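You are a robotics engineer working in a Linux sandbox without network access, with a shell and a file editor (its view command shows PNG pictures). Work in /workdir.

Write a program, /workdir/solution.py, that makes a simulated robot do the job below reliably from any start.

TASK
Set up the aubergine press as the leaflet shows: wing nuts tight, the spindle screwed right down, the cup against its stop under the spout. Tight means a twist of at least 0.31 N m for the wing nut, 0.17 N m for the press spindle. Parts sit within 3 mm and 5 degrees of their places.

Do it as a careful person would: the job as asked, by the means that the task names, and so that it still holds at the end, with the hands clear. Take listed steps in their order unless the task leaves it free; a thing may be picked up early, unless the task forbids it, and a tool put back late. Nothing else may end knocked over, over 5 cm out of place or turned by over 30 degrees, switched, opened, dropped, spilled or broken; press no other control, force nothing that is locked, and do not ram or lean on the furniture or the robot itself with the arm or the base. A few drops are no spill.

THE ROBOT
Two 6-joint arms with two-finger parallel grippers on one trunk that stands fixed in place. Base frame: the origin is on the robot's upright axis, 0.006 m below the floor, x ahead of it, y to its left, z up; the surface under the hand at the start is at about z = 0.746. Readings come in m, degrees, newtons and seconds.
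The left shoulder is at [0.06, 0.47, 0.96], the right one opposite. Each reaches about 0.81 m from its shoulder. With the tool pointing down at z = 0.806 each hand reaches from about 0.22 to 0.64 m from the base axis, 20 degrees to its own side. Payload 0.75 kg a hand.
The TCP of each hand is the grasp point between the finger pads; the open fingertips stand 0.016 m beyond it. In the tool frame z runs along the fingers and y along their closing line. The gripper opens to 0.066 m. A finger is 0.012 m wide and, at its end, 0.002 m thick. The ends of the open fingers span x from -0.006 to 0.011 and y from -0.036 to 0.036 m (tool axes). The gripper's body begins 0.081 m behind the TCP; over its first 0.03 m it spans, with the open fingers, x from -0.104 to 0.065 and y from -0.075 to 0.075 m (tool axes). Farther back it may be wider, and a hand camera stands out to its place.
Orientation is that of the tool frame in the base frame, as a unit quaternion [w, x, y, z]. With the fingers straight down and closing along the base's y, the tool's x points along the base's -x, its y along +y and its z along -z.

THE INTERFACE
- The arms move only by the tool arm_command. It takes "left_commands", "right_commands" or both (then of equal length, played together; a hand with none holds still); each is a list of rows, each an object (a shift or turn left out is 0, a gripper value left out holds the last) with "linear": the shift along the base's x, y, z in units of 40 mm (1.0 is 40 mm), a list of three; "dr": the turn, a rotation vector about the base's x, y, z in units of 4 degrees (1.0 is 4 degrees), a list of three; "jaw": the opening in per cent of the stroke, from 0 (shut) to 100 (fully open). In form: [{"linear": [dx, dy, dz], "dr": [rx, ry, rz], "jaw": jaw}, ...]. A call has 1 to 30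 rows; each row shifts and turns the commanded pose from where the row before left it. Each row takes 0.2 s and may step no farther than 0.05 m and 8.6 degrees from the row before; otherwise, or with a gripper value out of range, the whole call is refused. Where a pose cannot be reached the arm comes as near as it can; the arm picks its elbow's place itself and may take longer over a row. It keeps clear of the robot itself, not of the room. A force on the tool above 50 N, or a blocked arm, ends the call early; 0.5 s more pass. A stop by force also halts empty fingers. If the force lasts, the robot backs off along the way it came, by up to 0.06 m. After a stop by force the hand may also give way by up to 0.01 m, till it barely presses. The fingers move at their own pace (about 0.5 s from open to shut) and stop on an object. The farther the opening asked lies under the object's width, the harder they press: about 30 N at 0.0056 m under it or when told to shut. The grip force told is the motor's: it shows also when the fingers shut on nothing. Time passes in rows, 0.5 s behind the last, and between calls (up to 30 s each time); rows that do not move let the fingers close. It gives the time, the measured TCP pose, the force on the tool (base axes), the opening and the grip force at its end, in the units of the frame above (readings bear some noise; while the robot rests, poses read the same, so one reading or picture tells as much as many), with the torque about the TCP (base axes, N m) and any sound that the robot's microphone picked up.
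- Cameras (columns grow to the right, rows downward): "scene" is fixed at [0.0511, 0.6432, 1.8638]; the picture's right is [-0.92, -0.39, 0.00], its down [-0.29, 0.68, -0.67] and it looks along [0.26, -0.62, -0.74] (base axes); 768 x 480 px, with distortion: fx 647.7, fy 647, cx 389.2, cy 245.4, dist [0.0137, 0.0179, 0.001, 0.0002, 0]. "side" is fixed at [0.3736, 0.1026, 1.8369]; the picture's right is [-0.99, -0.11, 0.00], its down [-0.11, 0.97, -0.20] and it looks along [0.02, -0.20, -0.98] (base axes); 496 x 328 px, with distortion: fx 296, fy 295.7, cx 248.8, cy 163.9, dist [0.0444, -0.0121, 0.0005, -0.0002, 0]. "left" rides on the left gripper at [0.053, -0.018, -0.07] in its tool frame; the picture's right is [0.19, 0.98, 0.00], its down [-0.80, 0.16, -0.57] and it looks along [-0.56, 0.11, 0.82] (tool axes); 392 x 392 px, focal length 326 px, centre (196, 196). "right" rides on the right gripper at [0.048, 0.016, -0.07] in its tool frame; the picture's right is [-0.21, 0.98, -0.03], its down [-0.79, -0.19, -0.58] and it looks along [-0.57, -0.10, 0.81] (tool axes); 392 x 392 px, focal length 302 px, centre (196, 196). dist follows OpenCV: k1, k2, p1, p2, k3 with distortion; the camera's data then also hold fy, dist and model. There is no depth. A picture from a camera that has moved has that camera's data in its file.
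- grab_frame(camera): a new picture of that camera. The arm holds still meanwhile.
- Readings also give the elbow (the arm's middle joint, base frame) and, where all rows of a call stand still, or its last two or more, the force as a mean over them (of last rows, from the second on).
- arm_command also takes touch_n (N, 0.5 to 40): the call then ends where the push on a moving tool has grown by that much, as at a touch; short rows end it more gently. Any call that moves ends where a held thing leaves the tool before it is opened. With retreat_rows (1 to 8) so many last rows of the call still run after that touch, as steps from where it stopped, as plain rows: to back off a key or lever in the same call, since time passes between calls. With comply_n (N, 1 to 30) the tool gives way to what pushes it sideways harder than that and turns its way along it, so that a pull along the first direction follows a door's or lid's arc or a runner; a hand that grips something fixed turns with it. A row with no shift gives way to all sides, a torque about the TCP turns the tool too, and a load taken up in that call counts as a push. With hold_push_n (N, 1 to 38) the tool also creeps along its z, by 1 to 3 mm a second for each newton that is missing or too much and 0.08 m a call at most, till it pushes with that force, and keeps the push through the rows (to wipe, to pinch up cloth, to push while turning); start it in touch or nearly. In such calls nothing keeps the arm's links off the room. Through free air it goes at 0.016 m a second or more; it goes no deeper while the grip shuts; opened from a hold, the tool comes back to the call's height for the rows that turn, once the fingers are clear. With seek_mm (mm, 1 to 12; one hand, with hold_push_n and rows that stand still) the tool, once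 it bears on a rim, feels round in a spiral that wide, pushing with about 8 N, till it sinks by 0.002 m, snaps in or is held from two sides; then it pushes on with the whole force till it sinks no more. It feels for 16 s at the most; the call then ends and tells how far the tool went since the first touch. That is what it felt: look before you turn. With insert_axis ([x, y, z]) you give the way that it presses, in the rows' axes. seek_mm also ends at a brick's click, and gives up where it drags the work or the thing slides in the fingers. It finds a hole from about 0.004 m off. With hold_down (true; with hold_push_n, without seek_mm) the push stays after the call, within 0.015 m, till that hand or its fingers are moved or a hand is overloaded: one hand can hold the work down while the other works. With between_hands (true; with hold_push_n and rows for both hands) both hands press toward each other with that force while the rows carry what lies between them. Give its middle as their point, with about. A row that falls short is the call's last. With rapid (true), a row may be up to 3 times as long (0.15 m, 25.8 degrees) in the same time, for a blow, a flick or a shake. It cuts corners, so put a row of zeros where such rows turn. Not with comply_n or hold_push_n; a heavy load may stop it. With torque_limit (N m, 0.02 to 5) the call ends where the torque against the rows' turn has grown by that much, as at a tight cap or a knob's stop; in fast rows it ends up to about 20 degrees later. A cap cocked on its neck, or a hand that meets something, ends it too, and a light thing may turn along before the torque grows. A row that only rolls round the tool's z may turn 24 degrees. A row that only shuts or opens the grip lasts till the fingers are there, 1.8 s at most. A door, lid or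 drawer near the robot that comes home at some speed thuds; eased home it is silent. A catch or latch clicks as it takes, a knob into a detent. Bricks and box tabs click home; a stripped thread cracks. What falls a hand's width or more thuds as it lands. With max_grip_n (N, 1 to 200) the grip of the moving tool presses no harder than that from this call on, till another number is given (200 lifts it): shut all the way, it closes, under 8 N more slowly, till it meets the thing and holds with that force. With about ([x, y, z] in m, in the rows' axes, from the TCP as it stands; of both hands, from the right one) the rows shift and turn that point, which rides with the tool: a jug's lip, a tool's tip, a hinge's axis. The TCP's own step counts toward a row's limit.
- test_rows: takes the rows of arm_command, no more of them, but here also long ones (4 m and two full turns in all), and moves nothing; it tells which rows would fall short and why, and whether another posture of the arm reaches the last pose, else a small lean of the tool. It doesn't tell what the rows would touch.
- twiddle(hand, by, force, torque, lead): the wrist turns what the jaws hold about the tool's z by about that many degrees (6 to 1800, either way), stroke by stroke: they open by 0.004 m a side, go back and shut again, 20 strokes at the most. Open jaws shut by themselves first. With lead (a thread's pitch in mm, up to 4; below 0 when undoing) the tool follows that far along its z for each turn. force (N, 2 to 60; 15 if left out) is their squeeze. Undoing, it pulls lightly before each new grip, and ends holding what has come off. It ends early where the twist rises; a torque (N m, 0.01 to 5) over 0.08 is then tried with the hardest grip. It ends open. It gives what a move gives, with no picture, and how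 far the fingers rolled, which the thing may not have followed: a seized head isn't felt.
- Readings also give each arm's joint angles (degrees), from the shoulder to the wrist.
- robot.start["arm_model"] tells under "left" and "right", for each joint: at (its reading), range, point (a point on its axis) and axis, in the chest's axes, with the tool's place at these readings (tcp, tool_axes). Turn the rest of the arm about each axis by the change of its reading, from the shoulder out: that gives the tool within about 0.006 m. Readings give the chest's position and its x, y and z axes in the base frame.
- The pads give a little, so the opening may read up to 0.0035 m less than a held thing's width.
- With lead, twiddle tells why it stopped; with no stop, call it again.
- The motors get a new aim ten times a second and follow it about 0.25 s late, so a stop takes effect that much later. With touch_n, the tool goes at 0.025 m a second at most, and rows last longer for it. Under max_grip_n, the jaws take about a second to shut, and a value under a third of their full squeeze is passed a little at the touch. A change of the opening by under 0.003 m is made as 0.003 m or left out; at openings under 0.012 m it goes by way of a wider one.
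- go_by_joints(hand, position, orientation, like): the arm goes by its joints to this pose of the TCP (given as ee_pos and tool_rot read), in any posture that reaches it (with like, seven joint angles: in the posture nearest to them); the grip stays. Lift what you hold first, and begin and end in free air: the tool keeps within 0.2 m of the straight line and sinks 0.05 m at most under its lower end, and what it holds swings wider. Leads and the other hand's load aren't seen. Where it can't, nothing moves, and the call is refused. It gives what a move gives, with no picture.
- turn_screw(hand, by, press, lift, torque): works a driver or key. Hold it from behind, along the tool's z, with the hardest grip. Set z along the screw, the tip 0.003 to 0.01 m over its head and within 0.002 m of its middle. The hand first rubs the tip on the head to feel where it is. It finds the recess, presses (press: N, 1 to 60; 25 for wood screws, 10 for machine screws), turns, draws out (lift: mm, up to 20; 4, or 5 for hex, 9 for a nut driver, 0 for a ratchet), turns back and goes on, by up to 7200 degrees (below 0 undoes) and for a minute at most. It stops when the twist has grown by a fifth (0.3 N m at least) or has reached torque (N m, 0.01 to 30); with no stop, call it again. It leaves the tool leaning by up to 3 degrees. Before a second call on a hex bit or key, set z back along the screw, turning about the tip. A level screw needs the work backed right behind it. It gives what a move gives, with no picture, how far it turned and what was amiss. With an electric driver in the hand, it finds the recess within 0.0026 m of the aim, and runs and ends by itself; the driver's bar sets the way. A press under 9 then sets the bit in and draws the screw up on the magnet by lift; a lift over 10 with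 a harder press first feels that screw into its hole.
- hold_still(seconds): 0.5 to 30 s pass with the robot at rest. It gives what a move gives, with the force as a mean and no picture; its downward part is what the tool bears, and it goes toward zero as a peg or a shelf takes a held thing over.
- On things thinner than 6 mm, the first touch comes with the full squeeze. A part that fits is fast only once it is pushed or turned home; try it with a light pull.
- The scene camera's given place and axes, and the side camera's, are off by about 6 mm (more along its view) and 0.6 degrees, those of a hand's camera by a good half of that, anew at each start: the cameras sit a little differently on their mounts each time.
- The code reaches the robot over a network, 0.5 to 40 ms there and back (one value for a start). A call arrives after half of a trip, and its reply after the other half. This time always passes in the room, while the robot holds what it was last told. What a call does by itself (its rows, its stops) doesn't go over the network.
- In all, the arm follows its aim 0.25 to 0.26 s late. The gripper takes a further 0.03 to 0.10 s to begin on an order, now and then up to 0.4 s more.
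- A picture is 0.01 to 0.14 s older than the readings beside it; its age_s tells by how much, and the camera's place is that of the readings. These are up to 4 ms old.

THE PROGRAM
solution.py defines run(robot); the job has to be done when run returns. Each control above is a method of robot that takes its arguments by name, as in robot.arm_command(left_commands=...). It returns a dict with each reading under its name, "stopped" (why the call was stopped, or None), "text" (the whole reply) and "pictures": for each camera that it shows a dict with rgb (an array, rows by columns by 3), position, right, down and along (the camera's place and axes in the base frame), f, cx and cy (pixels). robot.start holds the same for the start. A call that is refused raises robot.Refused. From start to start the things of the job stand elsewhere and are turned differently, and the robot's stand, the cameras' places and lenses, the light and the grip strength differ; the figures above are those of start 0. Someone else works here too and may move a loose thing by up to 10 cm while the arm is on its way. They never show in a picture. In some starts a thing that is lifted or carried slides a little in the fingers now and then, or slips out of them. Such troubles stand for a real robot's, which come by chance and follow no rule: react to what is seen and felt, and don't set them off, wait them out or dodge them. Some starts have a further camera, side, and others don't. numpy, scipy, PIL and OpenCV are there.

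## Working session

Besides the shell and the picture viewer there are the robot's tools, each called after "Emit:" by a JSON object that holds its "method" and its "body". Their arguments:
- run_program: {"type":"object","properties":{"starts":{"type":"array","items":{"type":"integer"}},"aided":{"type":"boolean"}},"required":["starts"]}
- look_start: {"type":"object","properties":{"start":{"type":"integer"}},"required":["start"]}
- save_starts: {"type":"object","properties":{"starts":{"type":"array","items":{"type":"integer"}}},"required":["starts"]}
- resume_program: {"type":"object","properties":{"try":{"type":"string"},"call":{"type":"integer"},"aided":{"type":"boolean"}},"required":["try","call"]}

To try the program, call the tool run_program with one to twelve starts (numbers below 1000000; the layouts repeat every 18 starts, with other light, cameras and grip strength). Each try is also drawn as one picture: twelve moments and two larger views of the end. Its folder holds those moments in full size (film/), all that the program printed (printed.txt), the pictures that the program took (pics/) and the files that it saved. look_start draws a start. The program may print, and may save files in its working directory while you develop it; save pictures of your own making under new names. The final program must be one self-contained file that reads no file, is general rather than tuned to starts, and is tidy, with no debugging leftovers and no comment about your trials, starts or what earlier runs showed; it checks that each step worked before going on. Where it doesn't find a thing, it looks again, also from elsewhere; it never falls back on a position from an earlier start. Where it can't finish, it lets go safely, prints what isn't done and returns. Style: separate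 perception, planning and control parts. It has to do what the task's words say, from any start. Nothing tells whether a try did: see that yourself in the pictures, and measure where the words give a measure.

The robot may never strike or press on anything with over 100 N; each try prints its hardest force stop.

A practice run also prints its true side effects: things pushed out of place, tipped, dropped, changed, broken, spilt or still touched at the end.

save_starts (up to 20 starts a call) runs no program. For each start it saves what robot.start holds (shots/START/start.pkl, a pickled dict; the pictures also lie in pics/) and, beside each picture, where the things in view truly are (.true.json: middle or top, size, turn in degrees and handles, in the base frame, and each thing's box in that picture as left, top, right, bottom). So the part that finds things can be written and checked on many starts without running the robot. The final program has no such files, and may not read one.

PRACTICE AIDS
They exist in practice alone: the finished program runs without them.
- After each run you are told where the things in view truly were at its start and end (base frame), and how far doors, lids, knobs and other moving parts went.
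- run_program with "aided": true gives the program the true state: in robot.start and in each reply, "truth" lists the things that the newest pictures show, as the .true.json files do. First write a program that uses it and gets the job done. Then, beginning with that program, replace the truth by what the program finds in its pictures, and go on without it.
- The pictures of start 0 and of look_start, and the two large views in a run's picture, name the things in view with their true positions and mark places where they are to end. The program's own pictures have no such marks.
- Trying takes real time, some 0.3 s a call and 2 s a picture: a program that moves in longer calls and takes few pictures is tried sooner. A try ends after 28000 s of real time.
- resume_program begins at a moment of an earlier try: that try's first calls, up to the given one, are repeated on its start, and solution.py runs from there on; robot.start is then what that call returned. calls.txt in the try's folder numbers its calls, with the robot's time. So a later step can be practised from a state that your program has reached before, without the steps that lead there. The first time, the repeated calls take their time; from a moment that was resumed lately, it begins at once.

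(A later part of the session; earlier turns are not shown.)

```bash
cd /workdir && cat src/c_calib.py src/d_vision.py
```

```text
# ======================================================================================
# Perception: cameras, and calibration of arms and cameras from the pictures
# ======================================================================================

def given_camera(picture):
    u, _, vt = np.linalg.svd(np.array([picture["right"], picture["down"], picture["along"]], float).T)
    return Pose(picture["position"], u @ vt)


class View:
    """One picture as an ideal pinhole camera takes it, with the arms' state at that time."""

    def __init__(self, name, picture, joints, openings):
        self.name, self.joints, self.openings = name, joints, openings
        self.rgb = np.ascontiguousarray(picture["rgb"], np.uint8)
        self.size = np.array(self.rgb.shape[1::-1])
        self.given_f = self.f = float(picture["f"])
        self.centre = np.array([picture["cx"], picture["cy"]], float) - 0.5
        self.pose = given_camera(picture)
        self.cache = {}
        if picture.get("dist") is not None:
            ideal = np.array([[self.f, 0, self.centre[0]], [0, self.f, self.centre[1]], [0, 0, 1]])
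            real = ideal.copy()
            real[1, 1] = picture.get("fy", self.f)
            maps = cv2.initUndistortRectifyMap(real, np.array(picture["dist"], float), None, ideal,
                                               tuple(map(int, self.size)), cv2.CV_32FC1)
            self.rgb = cv2.remap(self.rgb, *maps, cv2.INTER_CUBIC, borderMode=cv2.BORDER_REPLICATE)

    def project(self, points):
        c = self.pose.local(points)
        pixels = self.centre + self.f * c[..., :2] / np.maximum(c[..., 2:], 1e-3)
        return np.where(c[..., 2:] > 0.01, pixels, -1e4)

    def rays(self, pixels):
        flat = (pixels - self.centre) / self.f
        return unit(np.concatenate([flat, np.ones_like(flat[..., :1])], -1) @ self.pose.r.T)

    def contains(self, pixels, margin=3):
        return np.all((pixels >= margin) & (pixels <= self.size - 1 - margin), axis=-1)

    def derivative(self, points):
        """Pixel motion for each metre that the points move, n x 2 x 3."""
        c = self.pose.local(points)
        z = np.maximum(c[:, 2], 0.02)
        d = np.zeros((len(c), 2, 3))
        d[:, 0, 0] = d[:, 1, 1] = 1 / z
        d[:, :, 2] = -c[:, :2] / z[:, None] ** 2
        return self.f * d @ self.pose.r.T


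class Rig:
    """Where arms and cameras truly are, given their readings.

    Errors of a camera: shift, turn, focal length. A hand adds its base's shift and tilt and
    its six joint offsets.
    """

    FIXED_SPREAD = np.array([6 * MM, 6 * MM, 12 * MM] + [0.6 * DEG] * 3 + [0.004])
    HAND_SPREAD = np.array([5 * MM] * 3 + [0.3 * DEG] * 3 + [0.004] + [6 * MM, 6 * MM, 3 * MM] + [0.4 * DEG] * 2
                           + [a * DEG for a in (1.5, 0.6, 0.6, 5, 3, 3)])

    def __init__(self, start):
        self.mounts, self.errors = {}, {}
        self.table = None
        for name, picture in start["pictures"].items():
            self.add_camera(name, picture, start)

    def add_camera(self, name, picture, reply):
        given = given_camera(picture)
        self.mounts[name] = read_pose(reply, name).inverse() @ given if name in SIDE else given
        self.errors[name] = np.zeros(len(self.spread(name)))

    def spread(self, name):
        return self.HAND_SPREAD if name in SIDE else self.FIXED_SPREAD

    def base(self, hand):
        e = self.errors[hand]
        return Pose().turned([e[10], e[11], 0.0], shoulder(hand)).shifted(e[7:10])

    def tool(self, hand, q):
        return self.base(hand) @ forward(hand, q + self.errors[hand][12:])

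    def limbs(self, hand, q):
        """Shoulder, elbow and wrist, and the tool's pose."""
        elbow, wrist, tool = skeleton(hand, q + self.errors[hand][12:])
        base = self.base(hand)
        return base @ np.array([shoulder(hand), elbow, wrist]), base @ tool

    def bodies(self, hand, q, opening):
        """The arm as things: two fingers, the gripper and two links."""
        hinges, tool = self.limbs(hand, q)
        things = [Thing("finger", tool @ Pose([0, s * opening / 2, 0]), solids=FINGERS[s]) for s in FINGERS]
        things.append(Thing("gripper", tool))
        across = unit(np.cross(UP, hinges[2] - hinges[0]))
        for start, way in zip(hinges, unit(np.diff(hinges, axis=0))):
            things.append(Thing("link", Pose(start, np.column_stack([np.cross(across, way), across, way]))))
        return things

    def joints(self, hand, tool):
        return inverse(hand, self.base(hand).inverse() @ tool) - self.errors[hand][12:]

    def mount(self, name):
        e = self.errors[name]
        return self.mounts[name] @ Pose(e[:3], rot(e[3:6]))

    def camera(self, name, joints):
        return self.tool(name, joints[name]) @ self.mount(name) if name in SIDE else self.mount(name)

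    def view(self, name, picture, joints, openings):
        if name in SIDE:
            joints = {**joints, name: inverse(name, given_camera(picture) @ self.mounts[name].inverse())}
        return self.place(View(name, picture, joints, openings))

    def place(self, view):
        view.pose = self.camera(view.name, view.joints)
        view.f = view.given_f * (1 + self.errors[view.name][6])
        return view

    def sensitivity(self, view):
        """How the camera's place, turn and focal length follow its errors, 7 x n."""
        errors, step = self.errors[view.name], 1e-5
        columns = np.zeros((7, len(errors)))
        for i in range(len(errors)):
            errors[i] += step
            moved = self.camera(view.name, view.joints)
            errors[i] -= step
            spin = moved.r @ view.pose.r.T
            columns[:6, i] = np.array([*(moved.p - view.pose.p), spin[2, 1], spin[0, 2], spin[1, 0]]) / step
        columns[6, 6] = 1.0
        return columns


def features(view):
    if "features" not in view.cache:
        grey = cv2.cvtColor(view.rgb, cv2.COLOR_RGB2GRAY)
        bright = max(np.percentile(grey, 90), 20)
        lit = cv2.morphologyEx((grey > 0.3 * bright).astype(np.uint8), cv2.MORPH_CLOSE, np.ones((15, 15)))
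        sift = cv2.SIFT_create(1500 if view.name in SIDE else 4000, 3, 0.004 * bright / 170, 12, 1.6, True)
        keys, codes = sift.detectAndCompute(grey, cv2.erode(lit, np.ones((11, 11))))
        if codes is None:
            codes = np.ones((0, 128), np.float32)
        view.cache["features"] = (np.array([k.pt for k in keys]).reshape(-1, 2),
                                  np.sqrt(codes / np.maximum(codes.sum(1, keepdims=True), 1)))
    return view.cache["features"]


def match_pair(a, b, slack):
    """Pairs of features of two views whose rays meet within the slack angle."""
    (pa, ca), (pb, cb) = features(a), features(b)
    none = np.zeros((0, 2), int)
    if min(len(pa), len(pb)) < 20 or a.pose.r[:, 2] @ b.pose.r[:, 2] < 0.2:
        return none
    baseline = b.pose.p - a.pose.p
    planes = unit(np.cross(baseline, a.rays(pa))).astype(np.float32)
    apart = np.abs(planes @ b.rays(pb).T.astype(np.float32))
    limit = slack * (1 + 0.1 / max(norm(baseline), 0.01))
    likeness = (ca @ cb.T) * (apart < max(limit, 0.03))
    rows, best, back = np.arange(len(pa)), likeness.argmax(1), likeness.argmax(0)
    first = likeness[rows, best]
    likeness[rows, best] = 0
    sure = (1 - first < 0.6 * (1 - likeness.max(1))) & (back[best] == rows) & (apart[rows, best] < limit)
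    rows = rows[sure & (first > 0.88)]
    if len(rows) < 10:
        return none
    if slack > 1 * DEG:
        _, agree = cv2.findEssentialMat((pa[rows] - a.centre) / a.f, (pb[best[rows]] - b.centre) / b.f,
                                        np.eye(3), cv2.USAC_FAST, 0.99, 1.2 / 330)
        if agree is None or agree.sum() < 10:
            return none
        rows = rows[agree[:, 0] > 0]
    return np.column_stack([rows, best[rows]])


class Bundle:
    """Adjusts the rig's errors, and the points that several pictures share, until all agree."""

    def __init__(self, rig, views, slack):
        self.rig, self.views = rig, views
        first = np.cumsum([0] + [len(features(v)[0]) for v in views])
        links = np.vstack([match_pair(views[i], views[j], slack) + first[[i, j]]
                           for i, j in itertools.combinations(range(len(views)), 2)])
        if len(links) < 100:
            raise Trouble("the pictures have too little in common to calibrate the arms")
        graph = sparse.coo_matrix((np.ones(len(links)), links.T), shape=(first[-1], first[-1]))
        track = connected_components(graph, directed=False)[1]
        shared = np.bincount(track)[track] >= 2
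        self.seen_in = np.repeat(np.arange(len(views)), np.diff(first))[shared]
        self.pixels = np.vstack([features(v)[0] for v in views])[shared]
        self.track = np.unique(track[shared], return_inverse=True)[1]
        self.points = self.triangulate()
        self.on_table = np.zeros(len(self.points), bool)
        self.misses = None

    def total(self, values):
        sums = np.zeros((self.track.max() + 1,) + values.shape[1:])
        np.add.at(sums, self.track, values)
        return sums

    def triangulate(self):
        rays = np.vstack([v.rays(self.pixels[self.seen_in == i]) for i, v in enumerate(self.views)])
        eyes = np.array([v.pose.p for v in self.views])[self.seen_in]
        across = np.eye(3) - rays[:, :, None] * rays[:, None]
        pull = 2e-4
        aims = np.einsum("nij,nj->ni", across, eyes) + pull * (eyes + 0.6 * rays)
        return np.linalg.solve(self.total(across + pull * np.eye(3)), self.total(aims)[..., None])[..., 0]

    def find_table(self):
        """Marks the points on the table's top; they tell which way is up."""
        p = self.points
        near = (p[:, 0] > 0.22) & (p[:, 0] < 0.9) & (abs(p[:, 1]) < 0.6) & (abs(p[:, 2] - 0.745) < 0.05)
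        near &= self.total(1.0 * (self.misses < 1.0)) >= 2
        if near.sum() < 20:
            raise Trouble("the table was not found")
        basis = np.column_stack([p[:, :2], np.ones(len(p))])
        plane = least_squares(lambda a: basis[near] @ a - p[near, 2], [0.0, 0.0, np.median(p[near, 2])],
                              loss="cauchy", f_scale=1.5 * MM).x
        self.on_table = near & (abs(basis @ plane - p[:, 2]) < 2 * MM)
        self.rig.table = float(np.median(p[self.on_table, 2]))

    def step(self, scale):
        """One robust Gauss-Newton step; misses beyond the scale (pixels) count less and less."""
        rig, names = self.rig, sorted({v.name for v in self.views})
        first = dict(zip(names, np.cumsum([0] + [len(rig.errors[n]) for n in names])))
        count = sum(len(rig.errors[n]) for n in names) + 1
        miss = np.zeros((len(self.track), 2))
        by_point, by_error = np.zeros(miss.shape + (3,)), np.zeros(miss.shape + (count,))
        for i, view in enumerate(self.views):
            mine = self.seen_in == i
            points = self.points[self.track[mine]]
            pixels, d = view.project(points), view.derivative(points)
            by_camera = np.concatenate([-d, d @ skew(points - view.pose.p), (pixels - view.centre)[..., None]], 2)
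            columns = rig.sensitivity(view)
            by_error[mine, :, first[view.name]:first[view.name] + columns.shape[1]] = by_camera @ columns
            miss[mine], by_point[mine] = pixels - self.pixels[mine], d
        self.misses = norm(miss)
        weight = ((self.misses < 300) / np.hypot(scale, self.misses))[:, None]
        miss, by_point, by_error = miss * weight, by_point * weight[..., None], by_error * weight[..., None]
        flat = by_error.reshape(-1, count)
        stiffness = np.concatenate([rig.spread(n) ** -2.0 for n in names] + [[1.0]])
        h_errors = flat.T @ flat + np.diag(stiffness)
        g_errors = flat.T @ miss.ravel() + stiffness * np.concatenate([rig.errors[n] for n in names] + [[0.0]])
        transposed = by_point.transpose(0, 2, 1)
        h_points = self.total(transposed @ by_point) + np.eye(3)
        h_mixed = self.total(transposed @ by_error)
        g_points = self.total((transposed @ miss[..., None])[..., 0])
        if self.on_table.any():
            height = self.points[:, 2] - rig.table
            pull = self.on_table / ((1.5 * MM) ** 2 + height ** 2)
            h_points[:, 2, 2] += pull
            h_mixed[:, 2, -1] -= pull
            h_errors[-1, -1] += pull.sum()
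            g_points[:, 2] += pull * height
            g_errors[-1] -= pull @ height
        loose = np.linalg.inv(h_points)
        carried = (loose @ h_mixed).reshape(-1, count)
        change = -np.linalg.solve(h_errors - h_mixed.reshape(-1, count).T @ carried,
                                  g_errors - carried.T @ g_points.ravel())
        self.points -= np.clip((loose @ (g_points + h_mixed @ change)[..., None])[..., 0], -0.15, 0.15)
        for name in names:
            rig.errors[name] += change[first[name]:first[name] + len(rig.errors[name])]
        if self.on_table.any():
            rig.table += change[-1]
        for view in self.views:
            rig.place(view)


def calibrate(rig, views):
    """Calibrates the rig; gives the number of features that agree for each camera."""
    for slack, scales in ((9 * DEG, np.geomspace(25, 0.7, 18)), (0.5 * DEG, np.geomspace(2, 0.5, 4))):
        bundle = Bundle(rig, views, slack)
        for scale in scales:
            bundle.step(scale)
        bundle.find_table()
        for _ in range(4):
            bundle.step(0.5)
    agreeing = np.array([v.name for v in views])[bundle.seen_in[bundle.misses < 1.0]]
    return {name: int((agreeing == name).sum()) for name in rig.errors}


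# ======================================================================================
# Perception: finding things and fitting their shapes to the edges in the pictures
# ======================================================================================

EDGE_BINS = 8
KEY_HEIGHTS = {"press": (PLATE_TOP, 86), "basket": (81,), "plunger": (13, 45.7), "tube": (158,), "crossbar": (15,),
               "nut": (11, 22), "spindle": (94.8,), "cup": (41,), "block": (32.5,), "leaflet": (0, 268)}
SYMMETRY = {"press": 360, "leaflet": 360, "crossbar": 180, "block": 180, "nut": 180, "spindle": 60}


def levelled(view):
    """The picture at a standard brightness."""
    image = view.rgb.astype(np.float32)
    return cv2.GaussianBlur(image * np.float32(170 / max(np.percentile(image[::4, ::4].max(-1), 85), 30)), (0, 0), 0.6)


def slopes(image):
    return cv2.Scharr(image, -1, 1, 0, scale=1 / 32), cv2.Scharr(image, -1, 0, 1, scale=1 / 32)


def edge_field(image):
    """For each pixel the edge's strength (0 to 1) times the cosine and sine of twice its normal's angle."""
    gx, gy = slopes(image)
    xx, yy, xy = (cv2.transform(a * b, np.ones((1, 3))) for a, b in ((gx, gx), (gy, gy), (gx, gy)))
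    size = np.sqrt(xx + yy) + 1e-3
    return cv2.merge([xx - yy, 2 * xy]) / (size * (size + 12))[..., None]


def edge_pyramid(view):
    """Edge strength by direction, pooled ever more coarsely."""
    if "pyramid" not in view.cache:
        angles = 2 * math.pi * np.arange(EDGE_BINS) / EDGE_BINS
        maps = edge_field(levelled(view)) @ np.array([np.cos(angles), np.sin(angles)], np.float32)
        maps, view.cache["pyramid"] = np.clip(255 * maps, 0, 255).astype(np.uint8), []
        for _ in range(4):
            view.cache["pyramid"].append(cv2.GaussianBlur(maps, (0, 0), 0.6))
            maps = np.ascontiguousarray(cv2.dilate(maps, np.ones((3, 3)))[::2, ::2])
    return view.cache["pyramid"]


def edge_peaks(view, pixels, normals, reach):
    """Offsets and strengths of the edges that lie along each normal."""
    offsets = np.arange(-reach, reach + 0.01, 0.5)
    places = (pixels[:, None] + offsets[:, None] * normals[:, None]).astype(np.float32)
    if "slopes" not in view.cache:
        view.cache["slopes"] = slopes(levelled(view))
    gx, gy = (cv2.remap(g, places, None, cv2.INTER_CUBIC) for g in view.cache["slopes"])
    nx, ny = normals[:, None, :1], normals[:, None, 1:]
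    g = np.maximum(norm(gx * nx + gy * ny) - norm(gy * nx - gx * ny), 0)
    before, here, after = g[:, :-2], g[:, 1:-1], g[:, 2:]
    fine = np.clip(0.5 * (before - after) / np.minimum(before - 2 * here + after, -1e-6), -0.5, 0.5)
    return offsets[1:-1] + 0.5 * fine, ((here >= before) & (here > after)) * here ** 2 / (here ** 2 + 25)


def arm_screens(rig, view):
    """The parts of the robot that may hide something in this view."""
    return [body for hand in SIDE for body in rig.bodies(hand, view.joints[hand], view.openings[hand])
            if hand != view.name or body.kind == "finger"]


def unscreened(rig, view):
    """A mask of the pixels that do not show the robot."""
    if "unscreened" not in view.cache:
        grid = np.stack(np.meshgrid(*(np.arange(1.5, n, 4) for n in view.size)), -1)
        rays = view.rays(grid.reshape(-1, 2))
        hidden = np.any([b.hides(view.pose.p, view.pose.p + 3 * rays) for b in arm_screens(rig, view)], axis=0)
        hidden = cv2.resize(hidden.reshape(grid.shape[:2]).astype(np.float32), tuple(map(int, view.size)))
        view.cache["unscreened"] = cv2.erode((hidden < 0.1).astype(np.uint8), np.ones((7, 7)),
                                             borderType=cv2.BORDER_CONSTANT, borderValue=0)
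    return view.cache["unscreened"]


def leeway(shift_mm, turn_deg, scale=0.0):
    return np.array([*np.multiply(shift_mm, MM), *np.radians(turn_deg), scale]) + 1e-7


class EdgeFit:
    """Fits a thing's pose, and perhaps its scale, to the edges in some views.

    The spread tells how far the guess may be off. A thing in a hand is given and fitted in that
    hand's tool frame, and turns about the grasp point.
    """

    def __init__(self, rig, guess, views, spread, others=(), hand=None):
        self.rig, self.guess, self.views, self.spread, self.others = rig, guess, views, spread, others
        self.frames = [rig.tool(hand, v.joints[hand]) if hand else Pose() for v in views]
        self.pivot = np.zeros(3) if hand else guess.pose.p
        self.change, self.covariance = np.zeros(7), np.diag(spread ** 2)
        self.quality, self.weakest, self.count = 0.0, 0.0, 0
        self.search()
        for width in (1.3, 0.9, 0.7):
            self.refine(width)

    @property
    def thing(self):
        pose = self.guess.pose.turned(self.change[3:6], self.pivot).shifted(self.change[:3])
        return self.guess.at(pose, self.guess.scale * (1 + self.change[6]))

    def samples(self):
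        """For each view that shows the thing: pixels, normals, and how the pixels follow the seven values."""
        thing = self.thing
        for view, frame in zip(self.views, self.frames):
            points, tangents = thing.at(frame @ thing.pose).outline(view.pose.p)
            pixels = view.project(points)
            seen = view.contains(pixels)
            seen[seen] = unscreened(self.rig, view)[tuple(pixels[seen].round().astype(int).T[::-1])] > 0
            for other in self.others:
                seen[seen] = ~other.hides(view.pose.p, points[seen])
            if seen.sum() >= 8:
                d, p = view.derivative(points[seen]), frame.local(points[seen])
                normals = unit((d @ tangents[seen, :, None])[..., 0])[:, ::-1] * [1, -1]
                motion = np.concatenate([np.tile(np.eye(3), (len(p), 1, 1)), -skew(p - self.pivot - self.change[:3]),
                                         (p - thing.pose.p)[..., None]], 2)
                yield view, pixels[seen], normals, d @ frame.r @ motion

    def search(self):
        """Tries many poses and breeds the best, from coarse to fine."""
        random = np.random.default_rng(0)
        samples = [(view, *(a[::1 + len(pixels) // 120] for a in (pixels, normals, motion)))
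                   for view, pixels, normals, motion in self.samples()]
        best = np.zeros((1, 7))
        for width in np.geomspace(1.2, 0.06, 7):
            tries = best[random.integers(len(best), size=500)] + width * random.standard_normal((500, 7))
            tries = np.vstack([best, tries])
            score, count = 0.0, 10
            for view, pixels, normals, motion in samples:
                motion = motion * self.spread
                coarse = int(np.clip(math.log2(0.6 * width * norm(motion).mean() + 1e-9), 0, 3))
                maps = edge_pyramid(view)[coarse]
                at = ((pixels[..., None] + motion @ tries.T) / 2 ** coarse + 0.5).astype(int)
                bins = np.round(np.arctan2(normals[:, 1], normals[:, 0]) * EDGE_BINS / math.pi).astype(int) % EDGE_BINS
                score += maps[at[:, 1].clip(0, maps.shape[0] - 1), at[:, 0].clip(0, maps.shape[1] - 1),
                              bins[:, None]].sum(0) / 255
                count += len(pixels)
            best = tries[np.argsort(0.002 * (tries ** 2).sum(1) - score / count)[:25]]
        self.change = best[0] * self.spread

    def refine(self, width):
        """Draws the outline to the edges within the width (pixels); each view may be a little off as a whole."""
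        terms = [(*edge_peaks(view, pixels, normals, 4), normals, (normals[:, None] @ motion)[:, 0], np.zeros(2))
                 for view, pixels, normals, motion in self.samples()]
        step = np.zeros(7)
        for _ in range(5):
            h, g, hits = np.diag(self.spread ** -2.0), -self.change / self.spread ** 2, []
            shifts = []
            for offsets, strengths, normals, motion, shift in terms:
                pull = strengths * np.exp(-0.5 * ((offsets - (motion @ step + normals @ shift)[:, None]) / width) ** 2)
                pull /= pull.sum(1, keepdims=True) + 0.25
                hits.append(pull.sum())
                rows = np.hstack([motion, normals])
                a, b = (rows.T * pull.sum(1)) @ rows, rows.T @ (pull * offsets).sum(1)
                gain = np.linalg.solve(a[7:, 7:] + np.eye(2) / 0.3 ** 2, np.column_stack([a[7:, :7], b[7:]]))
                h, g = h + a[:7, :7] - a[:7, 7:] @ gain[:, :7], g + b[:7] - a[:7, 7:] @ gain[:, 7]
                shifts.append(gain)
            self.covariance = np.linalg.inv(h)
            step = self.covariance @ g
            for term, gain in zip(terms, shifts):
                term[4][:] = gain[:, 7] - gain[:, :7] @ step
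        self.change = self.change + step
        counts = np.array([len(term[0]) for term in terms])
        self.count = counts.sum()
        self.quality = sum(hits) / (0.8 * self.count + 10)
        self.weakest = ((np.array(hits) + 5) / (0.8 * counts + 5)).min(initial=self.quality)


class TableMap:
    """The edges of several views laid over each other at given heights, to tell where a thing may be."""

    CELL, CORNER, CELLS = 1.5 * MM, np.array([0.17, -0.68]), (580, 860)

    def __init__(self, rig, views):
        self.rig, self.views, self.fields = rig, views, {}

    def field(self, z):
        """The mean edge field, and the mean yellowness, in a level plane."""
        key = round(z / (2 * MM))
        if key not in self.fields:
            total, count = np.zeros(self.CELLS[::-1] + (3,), np.float32), np.zeros(self.CELLS[::-1], np.float32)
            for view in self.views:
                lens = np.array([[view.f, 0, view.centre[0]], [0, view.f, view.centre[1]], [0, 0, 1]])
                plane = np.column_stack([[self.CELL, 0, 0], [0, self.CELL, 0], [*self.CORNER, z] - view.pose.p])
                warp, flags = lens @ view.pose.r.T @ plane, cv2.INTER_LINEAR | cv2.WARP_INVERSE_MAP
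                seen = cv2.warpPerspective(unscreened(self.rig, view), warp, self.CELLS, flags=flags)
                seen *= np.add.outer(*(warp[2, i] * np.arange(self.CELLS[i]) for i in (1, 0))) > -warp[2, 2]
                x, y, w, h = cv2.boundingRect(seen)
                if min(w, h) > 8:
                    image = cv2.warpPerspective(levelled(view), warp @ [[1, 0, x], [0, 1, y], [0, 0, 1]], (w, h),
                                                flags=flags)
                    layers = np.dstack([edge_field(image), np.log((image[..., 1] + 10) / (image[..., 2] + 10))])
                    total[y:y + h, x:x + w] += layers * seen[y:y + h, x:x + w, None]
                    count += seen
            self.fields[key] = cv2.GaussianBlur(total / (count[..., None] + 1), (0, 0), 0.8)
        return self.fields[key]

    def match(self, thing, yaw):
        """How well the thing's level edges agree with the map at each place."""
        points, tangents = thing.at(Pose(r=rot_z(yaw))).outline(50 * UP)
        half = int(norm(level(points)).max() / self.CELL) + 2
        score, count = 0.0, 0
        for height in np.array(KEY_HEIGHTS[thing.kind]) * thing.scale * MM:
            chosen = (abs(points[:, 2] - height) < 5 * MM) & (abs(tangents[:, 2]) < 0.9)
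            twice = 2 * np.arctan2(tangents[chosen, 1], tangents[chosen, 0])
            kernel = np.zeros((2 * half + 1, 2 * half + 1, 2), np.float32)
            cells = (points[chosen, :2] / self.CELL).round().astype(int) + half
            np.add.at(kernel, (cells[:, 1], cells[:, 0]), -np.column_stack([np.cos(twice), np.sin(twice)]))
            field = self.field(thing.pose.p[2] + height)
            score += sum(cv2.filter2D(field[..., i], -1, kernel[..., i], borderType=cv2.BORDER_CONSTANT)
                         for i in (0, 1))
            count += chosen.sum()
        return score / count

    def match_brass(self, thing, yaw):
        """How much yellower than its surroundings the thing's footprint is at each place."""
        points = thing.at(Pose(r=rot_z(yaw))).surface()
        half = int(norm(level(points)).max() / self.CELL) + 2
        kernel = np.zeros((2 * half + 1, 2 * half + 1), np.float32)
        kernel[tuple(((points[:, 1::-1] / self.CELL).round().astype(int) + half).T)] = 1
        yellow = cv2.GaussianBlur(self.field(thing.pose.p[2] + points[:, 2].mean())[..., 2], (0, 0), 1)
        return cv2.filter2D(cv2.morphologyEx(yellow, cv2.MORPH_TOPHAT, np.ones((25, 25))), -1, kernel / kernel.sum())

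    def candidates(self, thing, yaws):
        """Poses of an upright thing whose height and scale are known, the likeliest first."""
        best, best_yaw = np.full(self.CELLS[::-1], -1.0), np.zeros(self.CELLS[::-1])
        for yaw in yaws:
            score = (self.match_brass if thing.kind == "nut" else self.match)(thing, yaw)
            best_yaw[score > best] = yaw
            best = np.maximum(best, score)
        rows, columns = np.nonzero((best == ndimage.maximum_filter(best, 15)) & (best > 0.02))
        for i in np.argsort(-best[rows, columns]):
            place = self.CORNER + self.CELL * np.array([columns[i], rows[i]])
            yield thing.at(Pose([*place, thing.pose.p[2]], rot_z(best_yaw[rows[i], columns[i]])))
```

```bash
cd /workdir && cat ov.sh lg.sh rg.sh; cat tmp/endc.py; ./py tmp/endc.py $(ls runs | grep ^029); cat dev/wrap.py
```

```text
#!/bin/bash
# overview of runs
for d in runs/$1*; do echo "#### $d"; grep "=====\|MISHAP\|STOPPED\|SOUND\|REACH\|blocked at\|REFUSED" $d/say.txt | sed 's/experiment>work>assemble>//; s/; the commanded pose is now the measured one//; s/(the readings are from after the stop)//; s/stopped in row [0-9]* //; s/the force on the tool passed its limit at//; s/>persist><lambda>//; s/>travel>follow//; s/===== //; s/ clock//; s/  */ /g' | awk '{k=$0; sub(/^\[[0-9]+\] /,"",k); if(k==p){n++}else{if(p!="")printf("%s%s | ",f,(n>1?" x" n:"")); p=k; f=$0; n=1}} END{print f}' | cut -c1-${2:-1500}; done
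#!/bin/bash
# lg.sh RUN FROMPATTERN [TOPATTERN]
sed -n "/$2/,/${3:-real time}/p" runs/$1/say.txt | grep "^\[" | sed 's/experiment>work>assemble>//; s/; the commanded pose is now the measured one//; s/(the readings are from after the stop)//; s/stopped in //; s/  */ /g'
#!/bin/bash
# rg.sh RUN FROMCALL TOCALL : log lines of a range of calls
awk -v a=$2 -v b=$3 '/^\[[0-9]+\]/{n=substr($1,2,length($1)-2)+0; if(n>=a&&n<=b)print}' runs/$1/say.txt | sed 's/experiment>work>assemble>//; s/; the commanded pose is now the measured one//; s/(the readings are from after the stop)//; s/stopped in //; s/  */ /g'
from rl import *
np.set_printoptions(precision=1,suppress=True,linewidth=250)
for run in sys.argv[1:]:
    R=Run(run); last={}
    for n in sorted(R.calls)[-400:]:
        T=R.calls[n]['reply'].get('truth') or []
        for name in {t['name'] for t in T}:
            L=[t for t in T if t['name']==name]
            if len(L)>=len(last.get(name,[])): last[name]=L
    g=lambda k:[np.array(t['centre'])*1000 for n,L in last.items() if k in n for t in L]
    st=R.calls[max(R.calls)]['state']['things']; P=Thing('press',Pose(st['press'][1],st['press'][2]),st['press'][3])
    nuts=g('nut'); c=np.mean(g('tube'),0); cn=np.mean(nuts,0)
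    if norm((c-cn)[:2])<3: c=cn
    f=lambda k:(g(k)[0]-c)[:2]
    print(run,'press est',(P.pose.p*1000-c)[:2],'basket',f('basket'),'plunger',f('plunger'),'bar',f('crossbar'),'spindle',f('spindle'),'cup',(P.pose.r.T@(g('cup')[0]-c))[:2]-[CUP_PLACE*P.scale,0],'| est basket',(st['basket'][1]*1000-c)[:2],'est plunger',(st['plunger'][1]*1000-c)[:2])
029_start18 press est [ 1.7 -1.5] basket [0.5 1.5] plunger [-0.5  1.5] bar [0.5 0.5] spindle [0.5 0.5] cup [-1.2 -1.3] | est basket [1.5 0.4] est plunger [1.7 0.1]
029_start19 press est [4.9 3.3] basket [ 0.5 -0.5] plunger [ 0.5 -0.5] bar [-0.5 -0.5] spindle [-0.5 -0.5] cup [-1.  0.] | est basket [5.4 2.5] est plunger [6.2 2.6]
029_start20 press est [0.3 1.2] basket [-0.5 -1. ] plunger [ 0.5 -1. ] bar [0.5 0. ] spindle [0.5 0. ] cup [0.3 0.1] | est basket [0.8 0.7] est plunger [2.  0.8]
029_start23 press est [2.4 3.2] basket [0.5 0.5] plunger [-0.5 -0.5] bar [0.5 0.5] spindle [0.5 0.5] cup [-0.9  0.2] | est basket [3.8 3.4] est plunger [3.5 2.4]
029_start25 press est [-1.9 -0.4] basket [0.5 0. ] plunger [0.5 1. ] bar [0.5 0. ] spindle [0.5 0. ] cup [ 0.9 -0.4] | est basket [-1.8 -0.2] est plunger [-1.5  1. ]
029_start26 press est [4.8 2. ] basket [0.  0.5] plunger [ 0.  -0.5] bar [1.  0.5] spindle [1.  0.5] cup [ 0.9 -0. ] | est basket [6.  1.7] est plunger [6.1 2.2]
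029_start34 press est [5.5 3.7] basket [0.5 1.5] plunger [ 1.5 -0.5] bar [-0.5 -0.5] spindle [-0.5 -0.5] cup [-0.8  0.2] | est basket [6.8 3.8] est plunger [7.5 3.4]
029_start35 press est [0.8 1.4] basket [ 0.5 -0.5] plunger [-0.5 -0.5] bar [ 0.5 -0.5] spindle [ 0.5 -0.5] cup [ 0.6 -0.3] | est basket [1.6 2. ] est plunger [1.3 1.5]


# ---- development wrapper ----
import pickle,time,base64,zlib,traceback
np.set_printoptions(precision=2,suppress=True,linewidth=220)
DEV=dict(calls=[],fits=[],views={},n=0,job=None,t0=time.time())
def _pt(t): return (t.kind,t.pose.p.copy(),t.pose.r.copy(),t.scale)
def _tp(t): return Thing(t[0],Pose(t[1],t[2]),t[3])
def _snap(j):
    return dict(mounts={k:(m.p,m.r) for k,m in j.rig.mounts.items()},errors={k:e.copy() for k,e in j.rig.errors.items()},table=j.rig.table,
        things={k:_pt(t) for k,t in j.scene.things.items()},held={k:_pt(t) for k,t in j.scene.held.items()},
        arms={h:{k:(v.copy() if hasattr(v,'copy') else v) for k,v in vars(a).items() if k not in('link','rig')} for h,a in j.arms.items()},fixed=list(j.fixed_cameras),loose=set(j.scene.loose),origins={h:(n,p.p,p.r) for h,(n,p) in j.origins.items()})
def _restore(j,s):
    j.rig.mounts={k:Pose(*m) for k,m in s['mounts'].items()}; j.rig.errors=s['errors']; j.rig.table=s['table']
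    j.scene.things.update({k:_tp(t) for k,t in s['things'].items()}); j.scene.held.update({k:_tp(t) for k,t in s['held'].items()})
    for h,a in j.arms.items(): vars(a).update(s['arms'][h])
    j.fixed_cameras=s['fixed']; j.scene.loose=s.get('loose',set(PARTS)); j.origins={h:(o[0],Pose(*o[1:])) for h,o in s.get('origins',{}).items()}
_LOG=open('say.txt','w')
def say(*a): print('[%d]'%DEV['n'],*a,flush=True,file=_LOG)
class _Robot:
    def __init__(s,r,start=None): s.r=r; s.start=start or r.start; s.Refused=r.Refused
    def __getattr__(s,name):
        def f(**k):
            if DEV['calls'] and DEV['job']:
                a=DEV['calls'][-1]['state']['arms']; st=DEV['calls'][-1]['state']=_snap(DEV['job'])
                for h in a: st['arms'][h]={**a[h],'bias':st['arms'][h]['bias']}
            DEV['n']+=1
            where='>'.join(f.name for f in traceback.extract_stack()[4:-1] if f.name not in('call','send','<listcomp>'))
            try: r=getattr(s.r,name)(**k)
            except s.Refused as e: say('REFUSED',name,e); raise
            if r.get('stopped'): say('STOPPED',r['stopped'],where)
            if r.get('truth'): DEV['truth']={**DEV.get('truth',{}),'now':r['truth']}
            for l in r['text'].splitlines():
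                if 'sound' in l or 'heard' in l: say('SOUND',l,where)
            small={**r,'pictures':{n:{a:b for a,b in p.items() if a!='rgb'} for n,p in (r.get('pictures') or {}).items()}}
            DEV['calls'].append(dict(n=DEV['n'],name=name,args=k,reply=small,where=where,state=_snap(DEV['job'])))
            return r
        return f
_vi=View.__init__
def _view_init(s,*a):
    _vi(s,*a); s.n=DEV['n']; DEV['views'][s.n]=(s.name,s.joints,s.openings)
View.__init__=_view_init
_fi=EdgeFit.__init__
def _fit_init(s,rig,guess,views,spread,others=(),hand=None):
    _fi(s,rig,guess,views,spread,others,hand)
    DEV['fits'].append(dict(n=DEV['n'],guess=_pt(guess),thing=_pt(s.thing),views=[v.n for v in views],spread=spread,others=[_pt(o) for o in others],hand=hand,quality=s.quality,count=s.count))
    if len(views)<9: say('  fit#%d'%(len(DEV['fits'])-1),guess.kind,hand or '',[v.n for v in views],'q%.2f n%d'%(s.quality,s.count),'d',s.change[:3]/MM,s.change[3:6]/DEG)
EdgeFit.__init__=_fit_init
def run(robot):
    R=pickle.loads(zlib.decompress(base64.b64decode(RESUME))) if RESUME else None
    if R: R=R[min(R,key=lambda c:abs(c-robot.start['clock']))]
    j=DEV['job']=(globals().get('Job') or Skills)(_Robot(robot,R and {**R['reply'],**{k:v for k,v in robot.start.items()},'pictures':{}}))
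    if R: _restore(j,R['state']); DEV['n']=R['n']
    try: experiment(j)
    except Exception as e: say(traceback.format_exc()); print('FAILED',DEV['n'],repr(e),'>'.join(f.name for f in traceback.extract_tb(e.__traceback__)[2:]))
    finally:
        say('real time %.0f s, cpu %.0f s'%(time.time()-DEV['t0'],time.process_time()))
        pickle.dump({k:DEV[k] for k in('calls','fits','views')},open('log.pkl','wb'))
TN={'basket':'basket','plunger':'plunger','tube':'tube','crossbar':'crossbar','nut':'nut','spindle':'spindle','cup':'cup','block':'block'}
def tr(kind,near=None):
    T=[t for t in DEV.get('truth',{}).get('now',[]) if kind in t['name']]
    if near is not None and T: T=[min(T,key=lambda t:norm(np.array([*t['centre'][:2],t['foot_top_z'][0]])-near))]
    return ' ; '.join('%s yaw %s tilt %s z %s'%(t['centre'],t['yaw'],t['tilt'],t['foot_top_z'])+''.join(' %s=%s'%kv for kv in t.items() if kv[0] not in('name','centre','yaw','tilt','foot_top_z','size')) for t in T)
def self_text(a):
    r=a.link.reply; return 'head %.1f F %s T %s roll %.2f open %.1f'%(a.heading/DEG,r[a.hand+'_force'],r[a.hand+'_ft_torque'],-a.tool.r[:,2]@r[a.hand+'_ft_torque'],a.opening/MM)
def rng(j,h,tool,c):
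    ok=lambda a: strain(j.rig.joints(h,tool.turned(a*DEG*UP,c)))<math.inf
    lo=hi=0
    while ok(lo-3) and lo>-180: lo-=3
    while ok(hi+3) and hi<180: hi+=3
    return lo,hi
def rep(j,h,tag,kind='nut',i=0):
    a=j.arms[h]; r=j.link.reply
    say(tag,tr(kind).split(';')[i],'F',r[h+'_force'],'T',r[h+'_ft_torque'],'open %.1f'%(a.opening/MM),'aim-q',(a.aim+a.band(a.q)[0]-a.q)/DEG)
```

```bash
cd /workdir && ./lg.sh 029_start18 "===== spindle" "STANCE" | cut -c1-220 | head -90
```

```text
[1070] ===== spindle clock 1686
[1070] LEG spindle right 0.15 lean 25 cant 0 ((0, 0, 87), 30)
[1074] fit#320 spindle [1074] q0.70 n67 d [ 0.17 -1.02 0.44] [-0. 0. -0.69]
[1076] fit#321 spindle [1074, 1076] q0.73 n94 d [ 0.16 0.46 -0.08] [-0. 0. 0.89]
[1081] fit#322 spindle [1081] q0.48 n29 d [-2.03 0.76 0.95] [ 0. -0. -0.18]
[1084] opening 47.9 for 49.9
[1085] load 0.0 [0.585, -0.49, 0.849] yaw -133.0 tilt 0 z [0.8, 0.897]
[1086] fit#323 spindle right [1086] q0.49 n31 d [ 0.78 -0.28 -1.47] [-0.26 1.99 0.84]
[1095] fit#324 press [1089, 1091, 1093] q0.57 n33 d [-0.07 0.16 0.08] [-0. -0. 0.]
[1095] fit#325 crossbar [1089, 1091, 1093] q0.84 n393 d [0.58 0.01 0.22] [-0. 0. 0.18]
[1095] fit#326 spindle right [1089, 1091, 1093] q0.64 n210 d [-0.18 0.57 0.59] [ 1.67 -2.65 -0.36]
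[1107] left -7.5 [0.534, -0.169, 0.979] yaw -91.0 tilt 4 z [0.928, 1.029]
[1109] engage -60 risen 9.2 [0.535, -0.17, 0.988] yaw -150.0 tilt 4 z [0.938, 1.038] 0.0479
[1121] fit#327 press [1115, 1117, 1119] q0.58 n35 d [-0.18 -0.23 0.02] [-0. -0. -0.01]
[1121] fit#328 crossbar [1115, 1117, 1119] q0.84 n398 d [ 0.09 0.05 -0.17] [-0. 0. -0.02]
[1121] fit#329 spindle right [1115, 1117, 1119] q0.57 n200 d [-0.37 0.01 0.47] [0.3 1.21 0.28]
[1133] left -7.7 [0.534, -0.169, 0.979] yaw -90.0 tilt 3 z [0.929, 1.028]
[1135] engage -65 risen 8.6 [0.534, -0.17, 0.987] yaw -155.0 tilt 3 z [0.937, 1.037] 0.0479
[1147] fit#330 press [1141, 1143, 1145] q0.59 n34 d [ 0.19 -0.19 0.14] [-0. -0. 0.]
[1147] fit#331 crossbar [1141, 1143, 1145] q0.85 n391 d [ 0.02 -0.04 0.06] [-0. 0. -0.04]
[1147] fit#332 spindle right [1141, 1143, 1145] q0.60 n200 d [-0.52 0.39 0.64] [0.4 0.76 0.73]
[1160] left -8.1 [0.534, -0.169, 0.978] yaw -89.0 tilt 3 z [0.929, 1.028]
[1162] engage -65 risen 6.7 [0.533, -0.17, 0.985] yaw -154.0 tilt 3 z [0.936, 1.034] 0.0479
[1174] fit#333 press [1168, 1170, 1172] q0.56 n34 d [-0.05 -0.05 -0.12] [-0. 0. -0.01]
[1174] fit#334 crossbar [1168, 1170, 1172] q0.84 n392 d [-0.06 -0.03 -0. ] [-0. 0. -0.02]
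[1174] fit#335 spindle right [1168, 1170, 1172] q0.58 n197 d [ 0.42 -0.31 -0.38] [-0.18 -0.09 -0.72]
[1186] left -8.0 [0.534, -0.169, 0.979] yaw -90.0 tilt 4 z [0.929, 1.029]
[1188] engage -65 risen 9.1 [0.533, -0.171, 0.988] yaw -154.0 tilt 3 z [0.938, 1.038] 0.0479
[1191] MISHAP the spindle does not go into its seat
[1222] LEG spindle right 0.40 lean 25 cant 0 ((0, 0, 87), 30)
[1225] fit#336 spindle [1225] q0.54 n67 d [ 0.19 -0.95 0.07] [ 0. 0. -7.36]
[1227] fit#337 spindle [1225, 1227] q0.58 n91 d [1.22 0.77 0.24] [0. 0. 7.15]
[1231] fit#338 spindle [1231] q0.43 n29 d [-2.3 0.04 0.98] [-0. -0. 1.94]
[1234] opening 47.9 for 49.9
[1235] load 0.5 [0.585, -0.489, 0.849] yaw -133.0 tilt 6 z [0.798, 0.9]
[1236] fit#339 spindle right [1236] q0.58 n34 d [-0.56 -1.32 -0.87] [-2.21 4.5 -0.44]
[1245] fit#340 press [1239, 1242, 1244] q0.72 n95 d [ 0.72 0.86 -0.98] [0. 0. 0.01]
[1245] fit#341 crossbar [1239, 1242, 1244] q0.82 n396 d [ 0.05 -0.11 -0.05] [-0. 0. 0.]
[1245] fit#342 spindle right [1239, 1242, 1244] q0.66 n180 d [-0.59 -0.01 1.39] [ 1.14 -1.83 0.21]
[1257] left -8.8 [0.533, -0.169, 0.977] yaw -92.0 tilt 0 z [0.929, 1.026]
[1259] engage -60 risen 0.3 [0.533, -0.169, 0.977] yaw -152.0 tilt 0 z [0.929, 1.025] 0.0479
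[1270] fit#343 press [1268, 1270] q0.00 n0 d [0. 0. 0.] [0. 0. 0.]
[1270] fit#344 crossbar [1268, 1270] q0.88 n201 d [-0.32 0.5 0.64] [ 0. 0. -0.19]
[1270] fit#345 spindle [1268, 1270] q0.75 n174 d [-0.58 0.03 -8.35] [-0.4 0.13 1.16]
[1270] CHECK spindle [-0.26 -0.46 -8.99] tilt 0.4 [0.533, -0.169, 0.977] yaw -152.0 tilt 0 z [0.929, 1.025]
[1270] STANCE right [24. 32.24] 32
```

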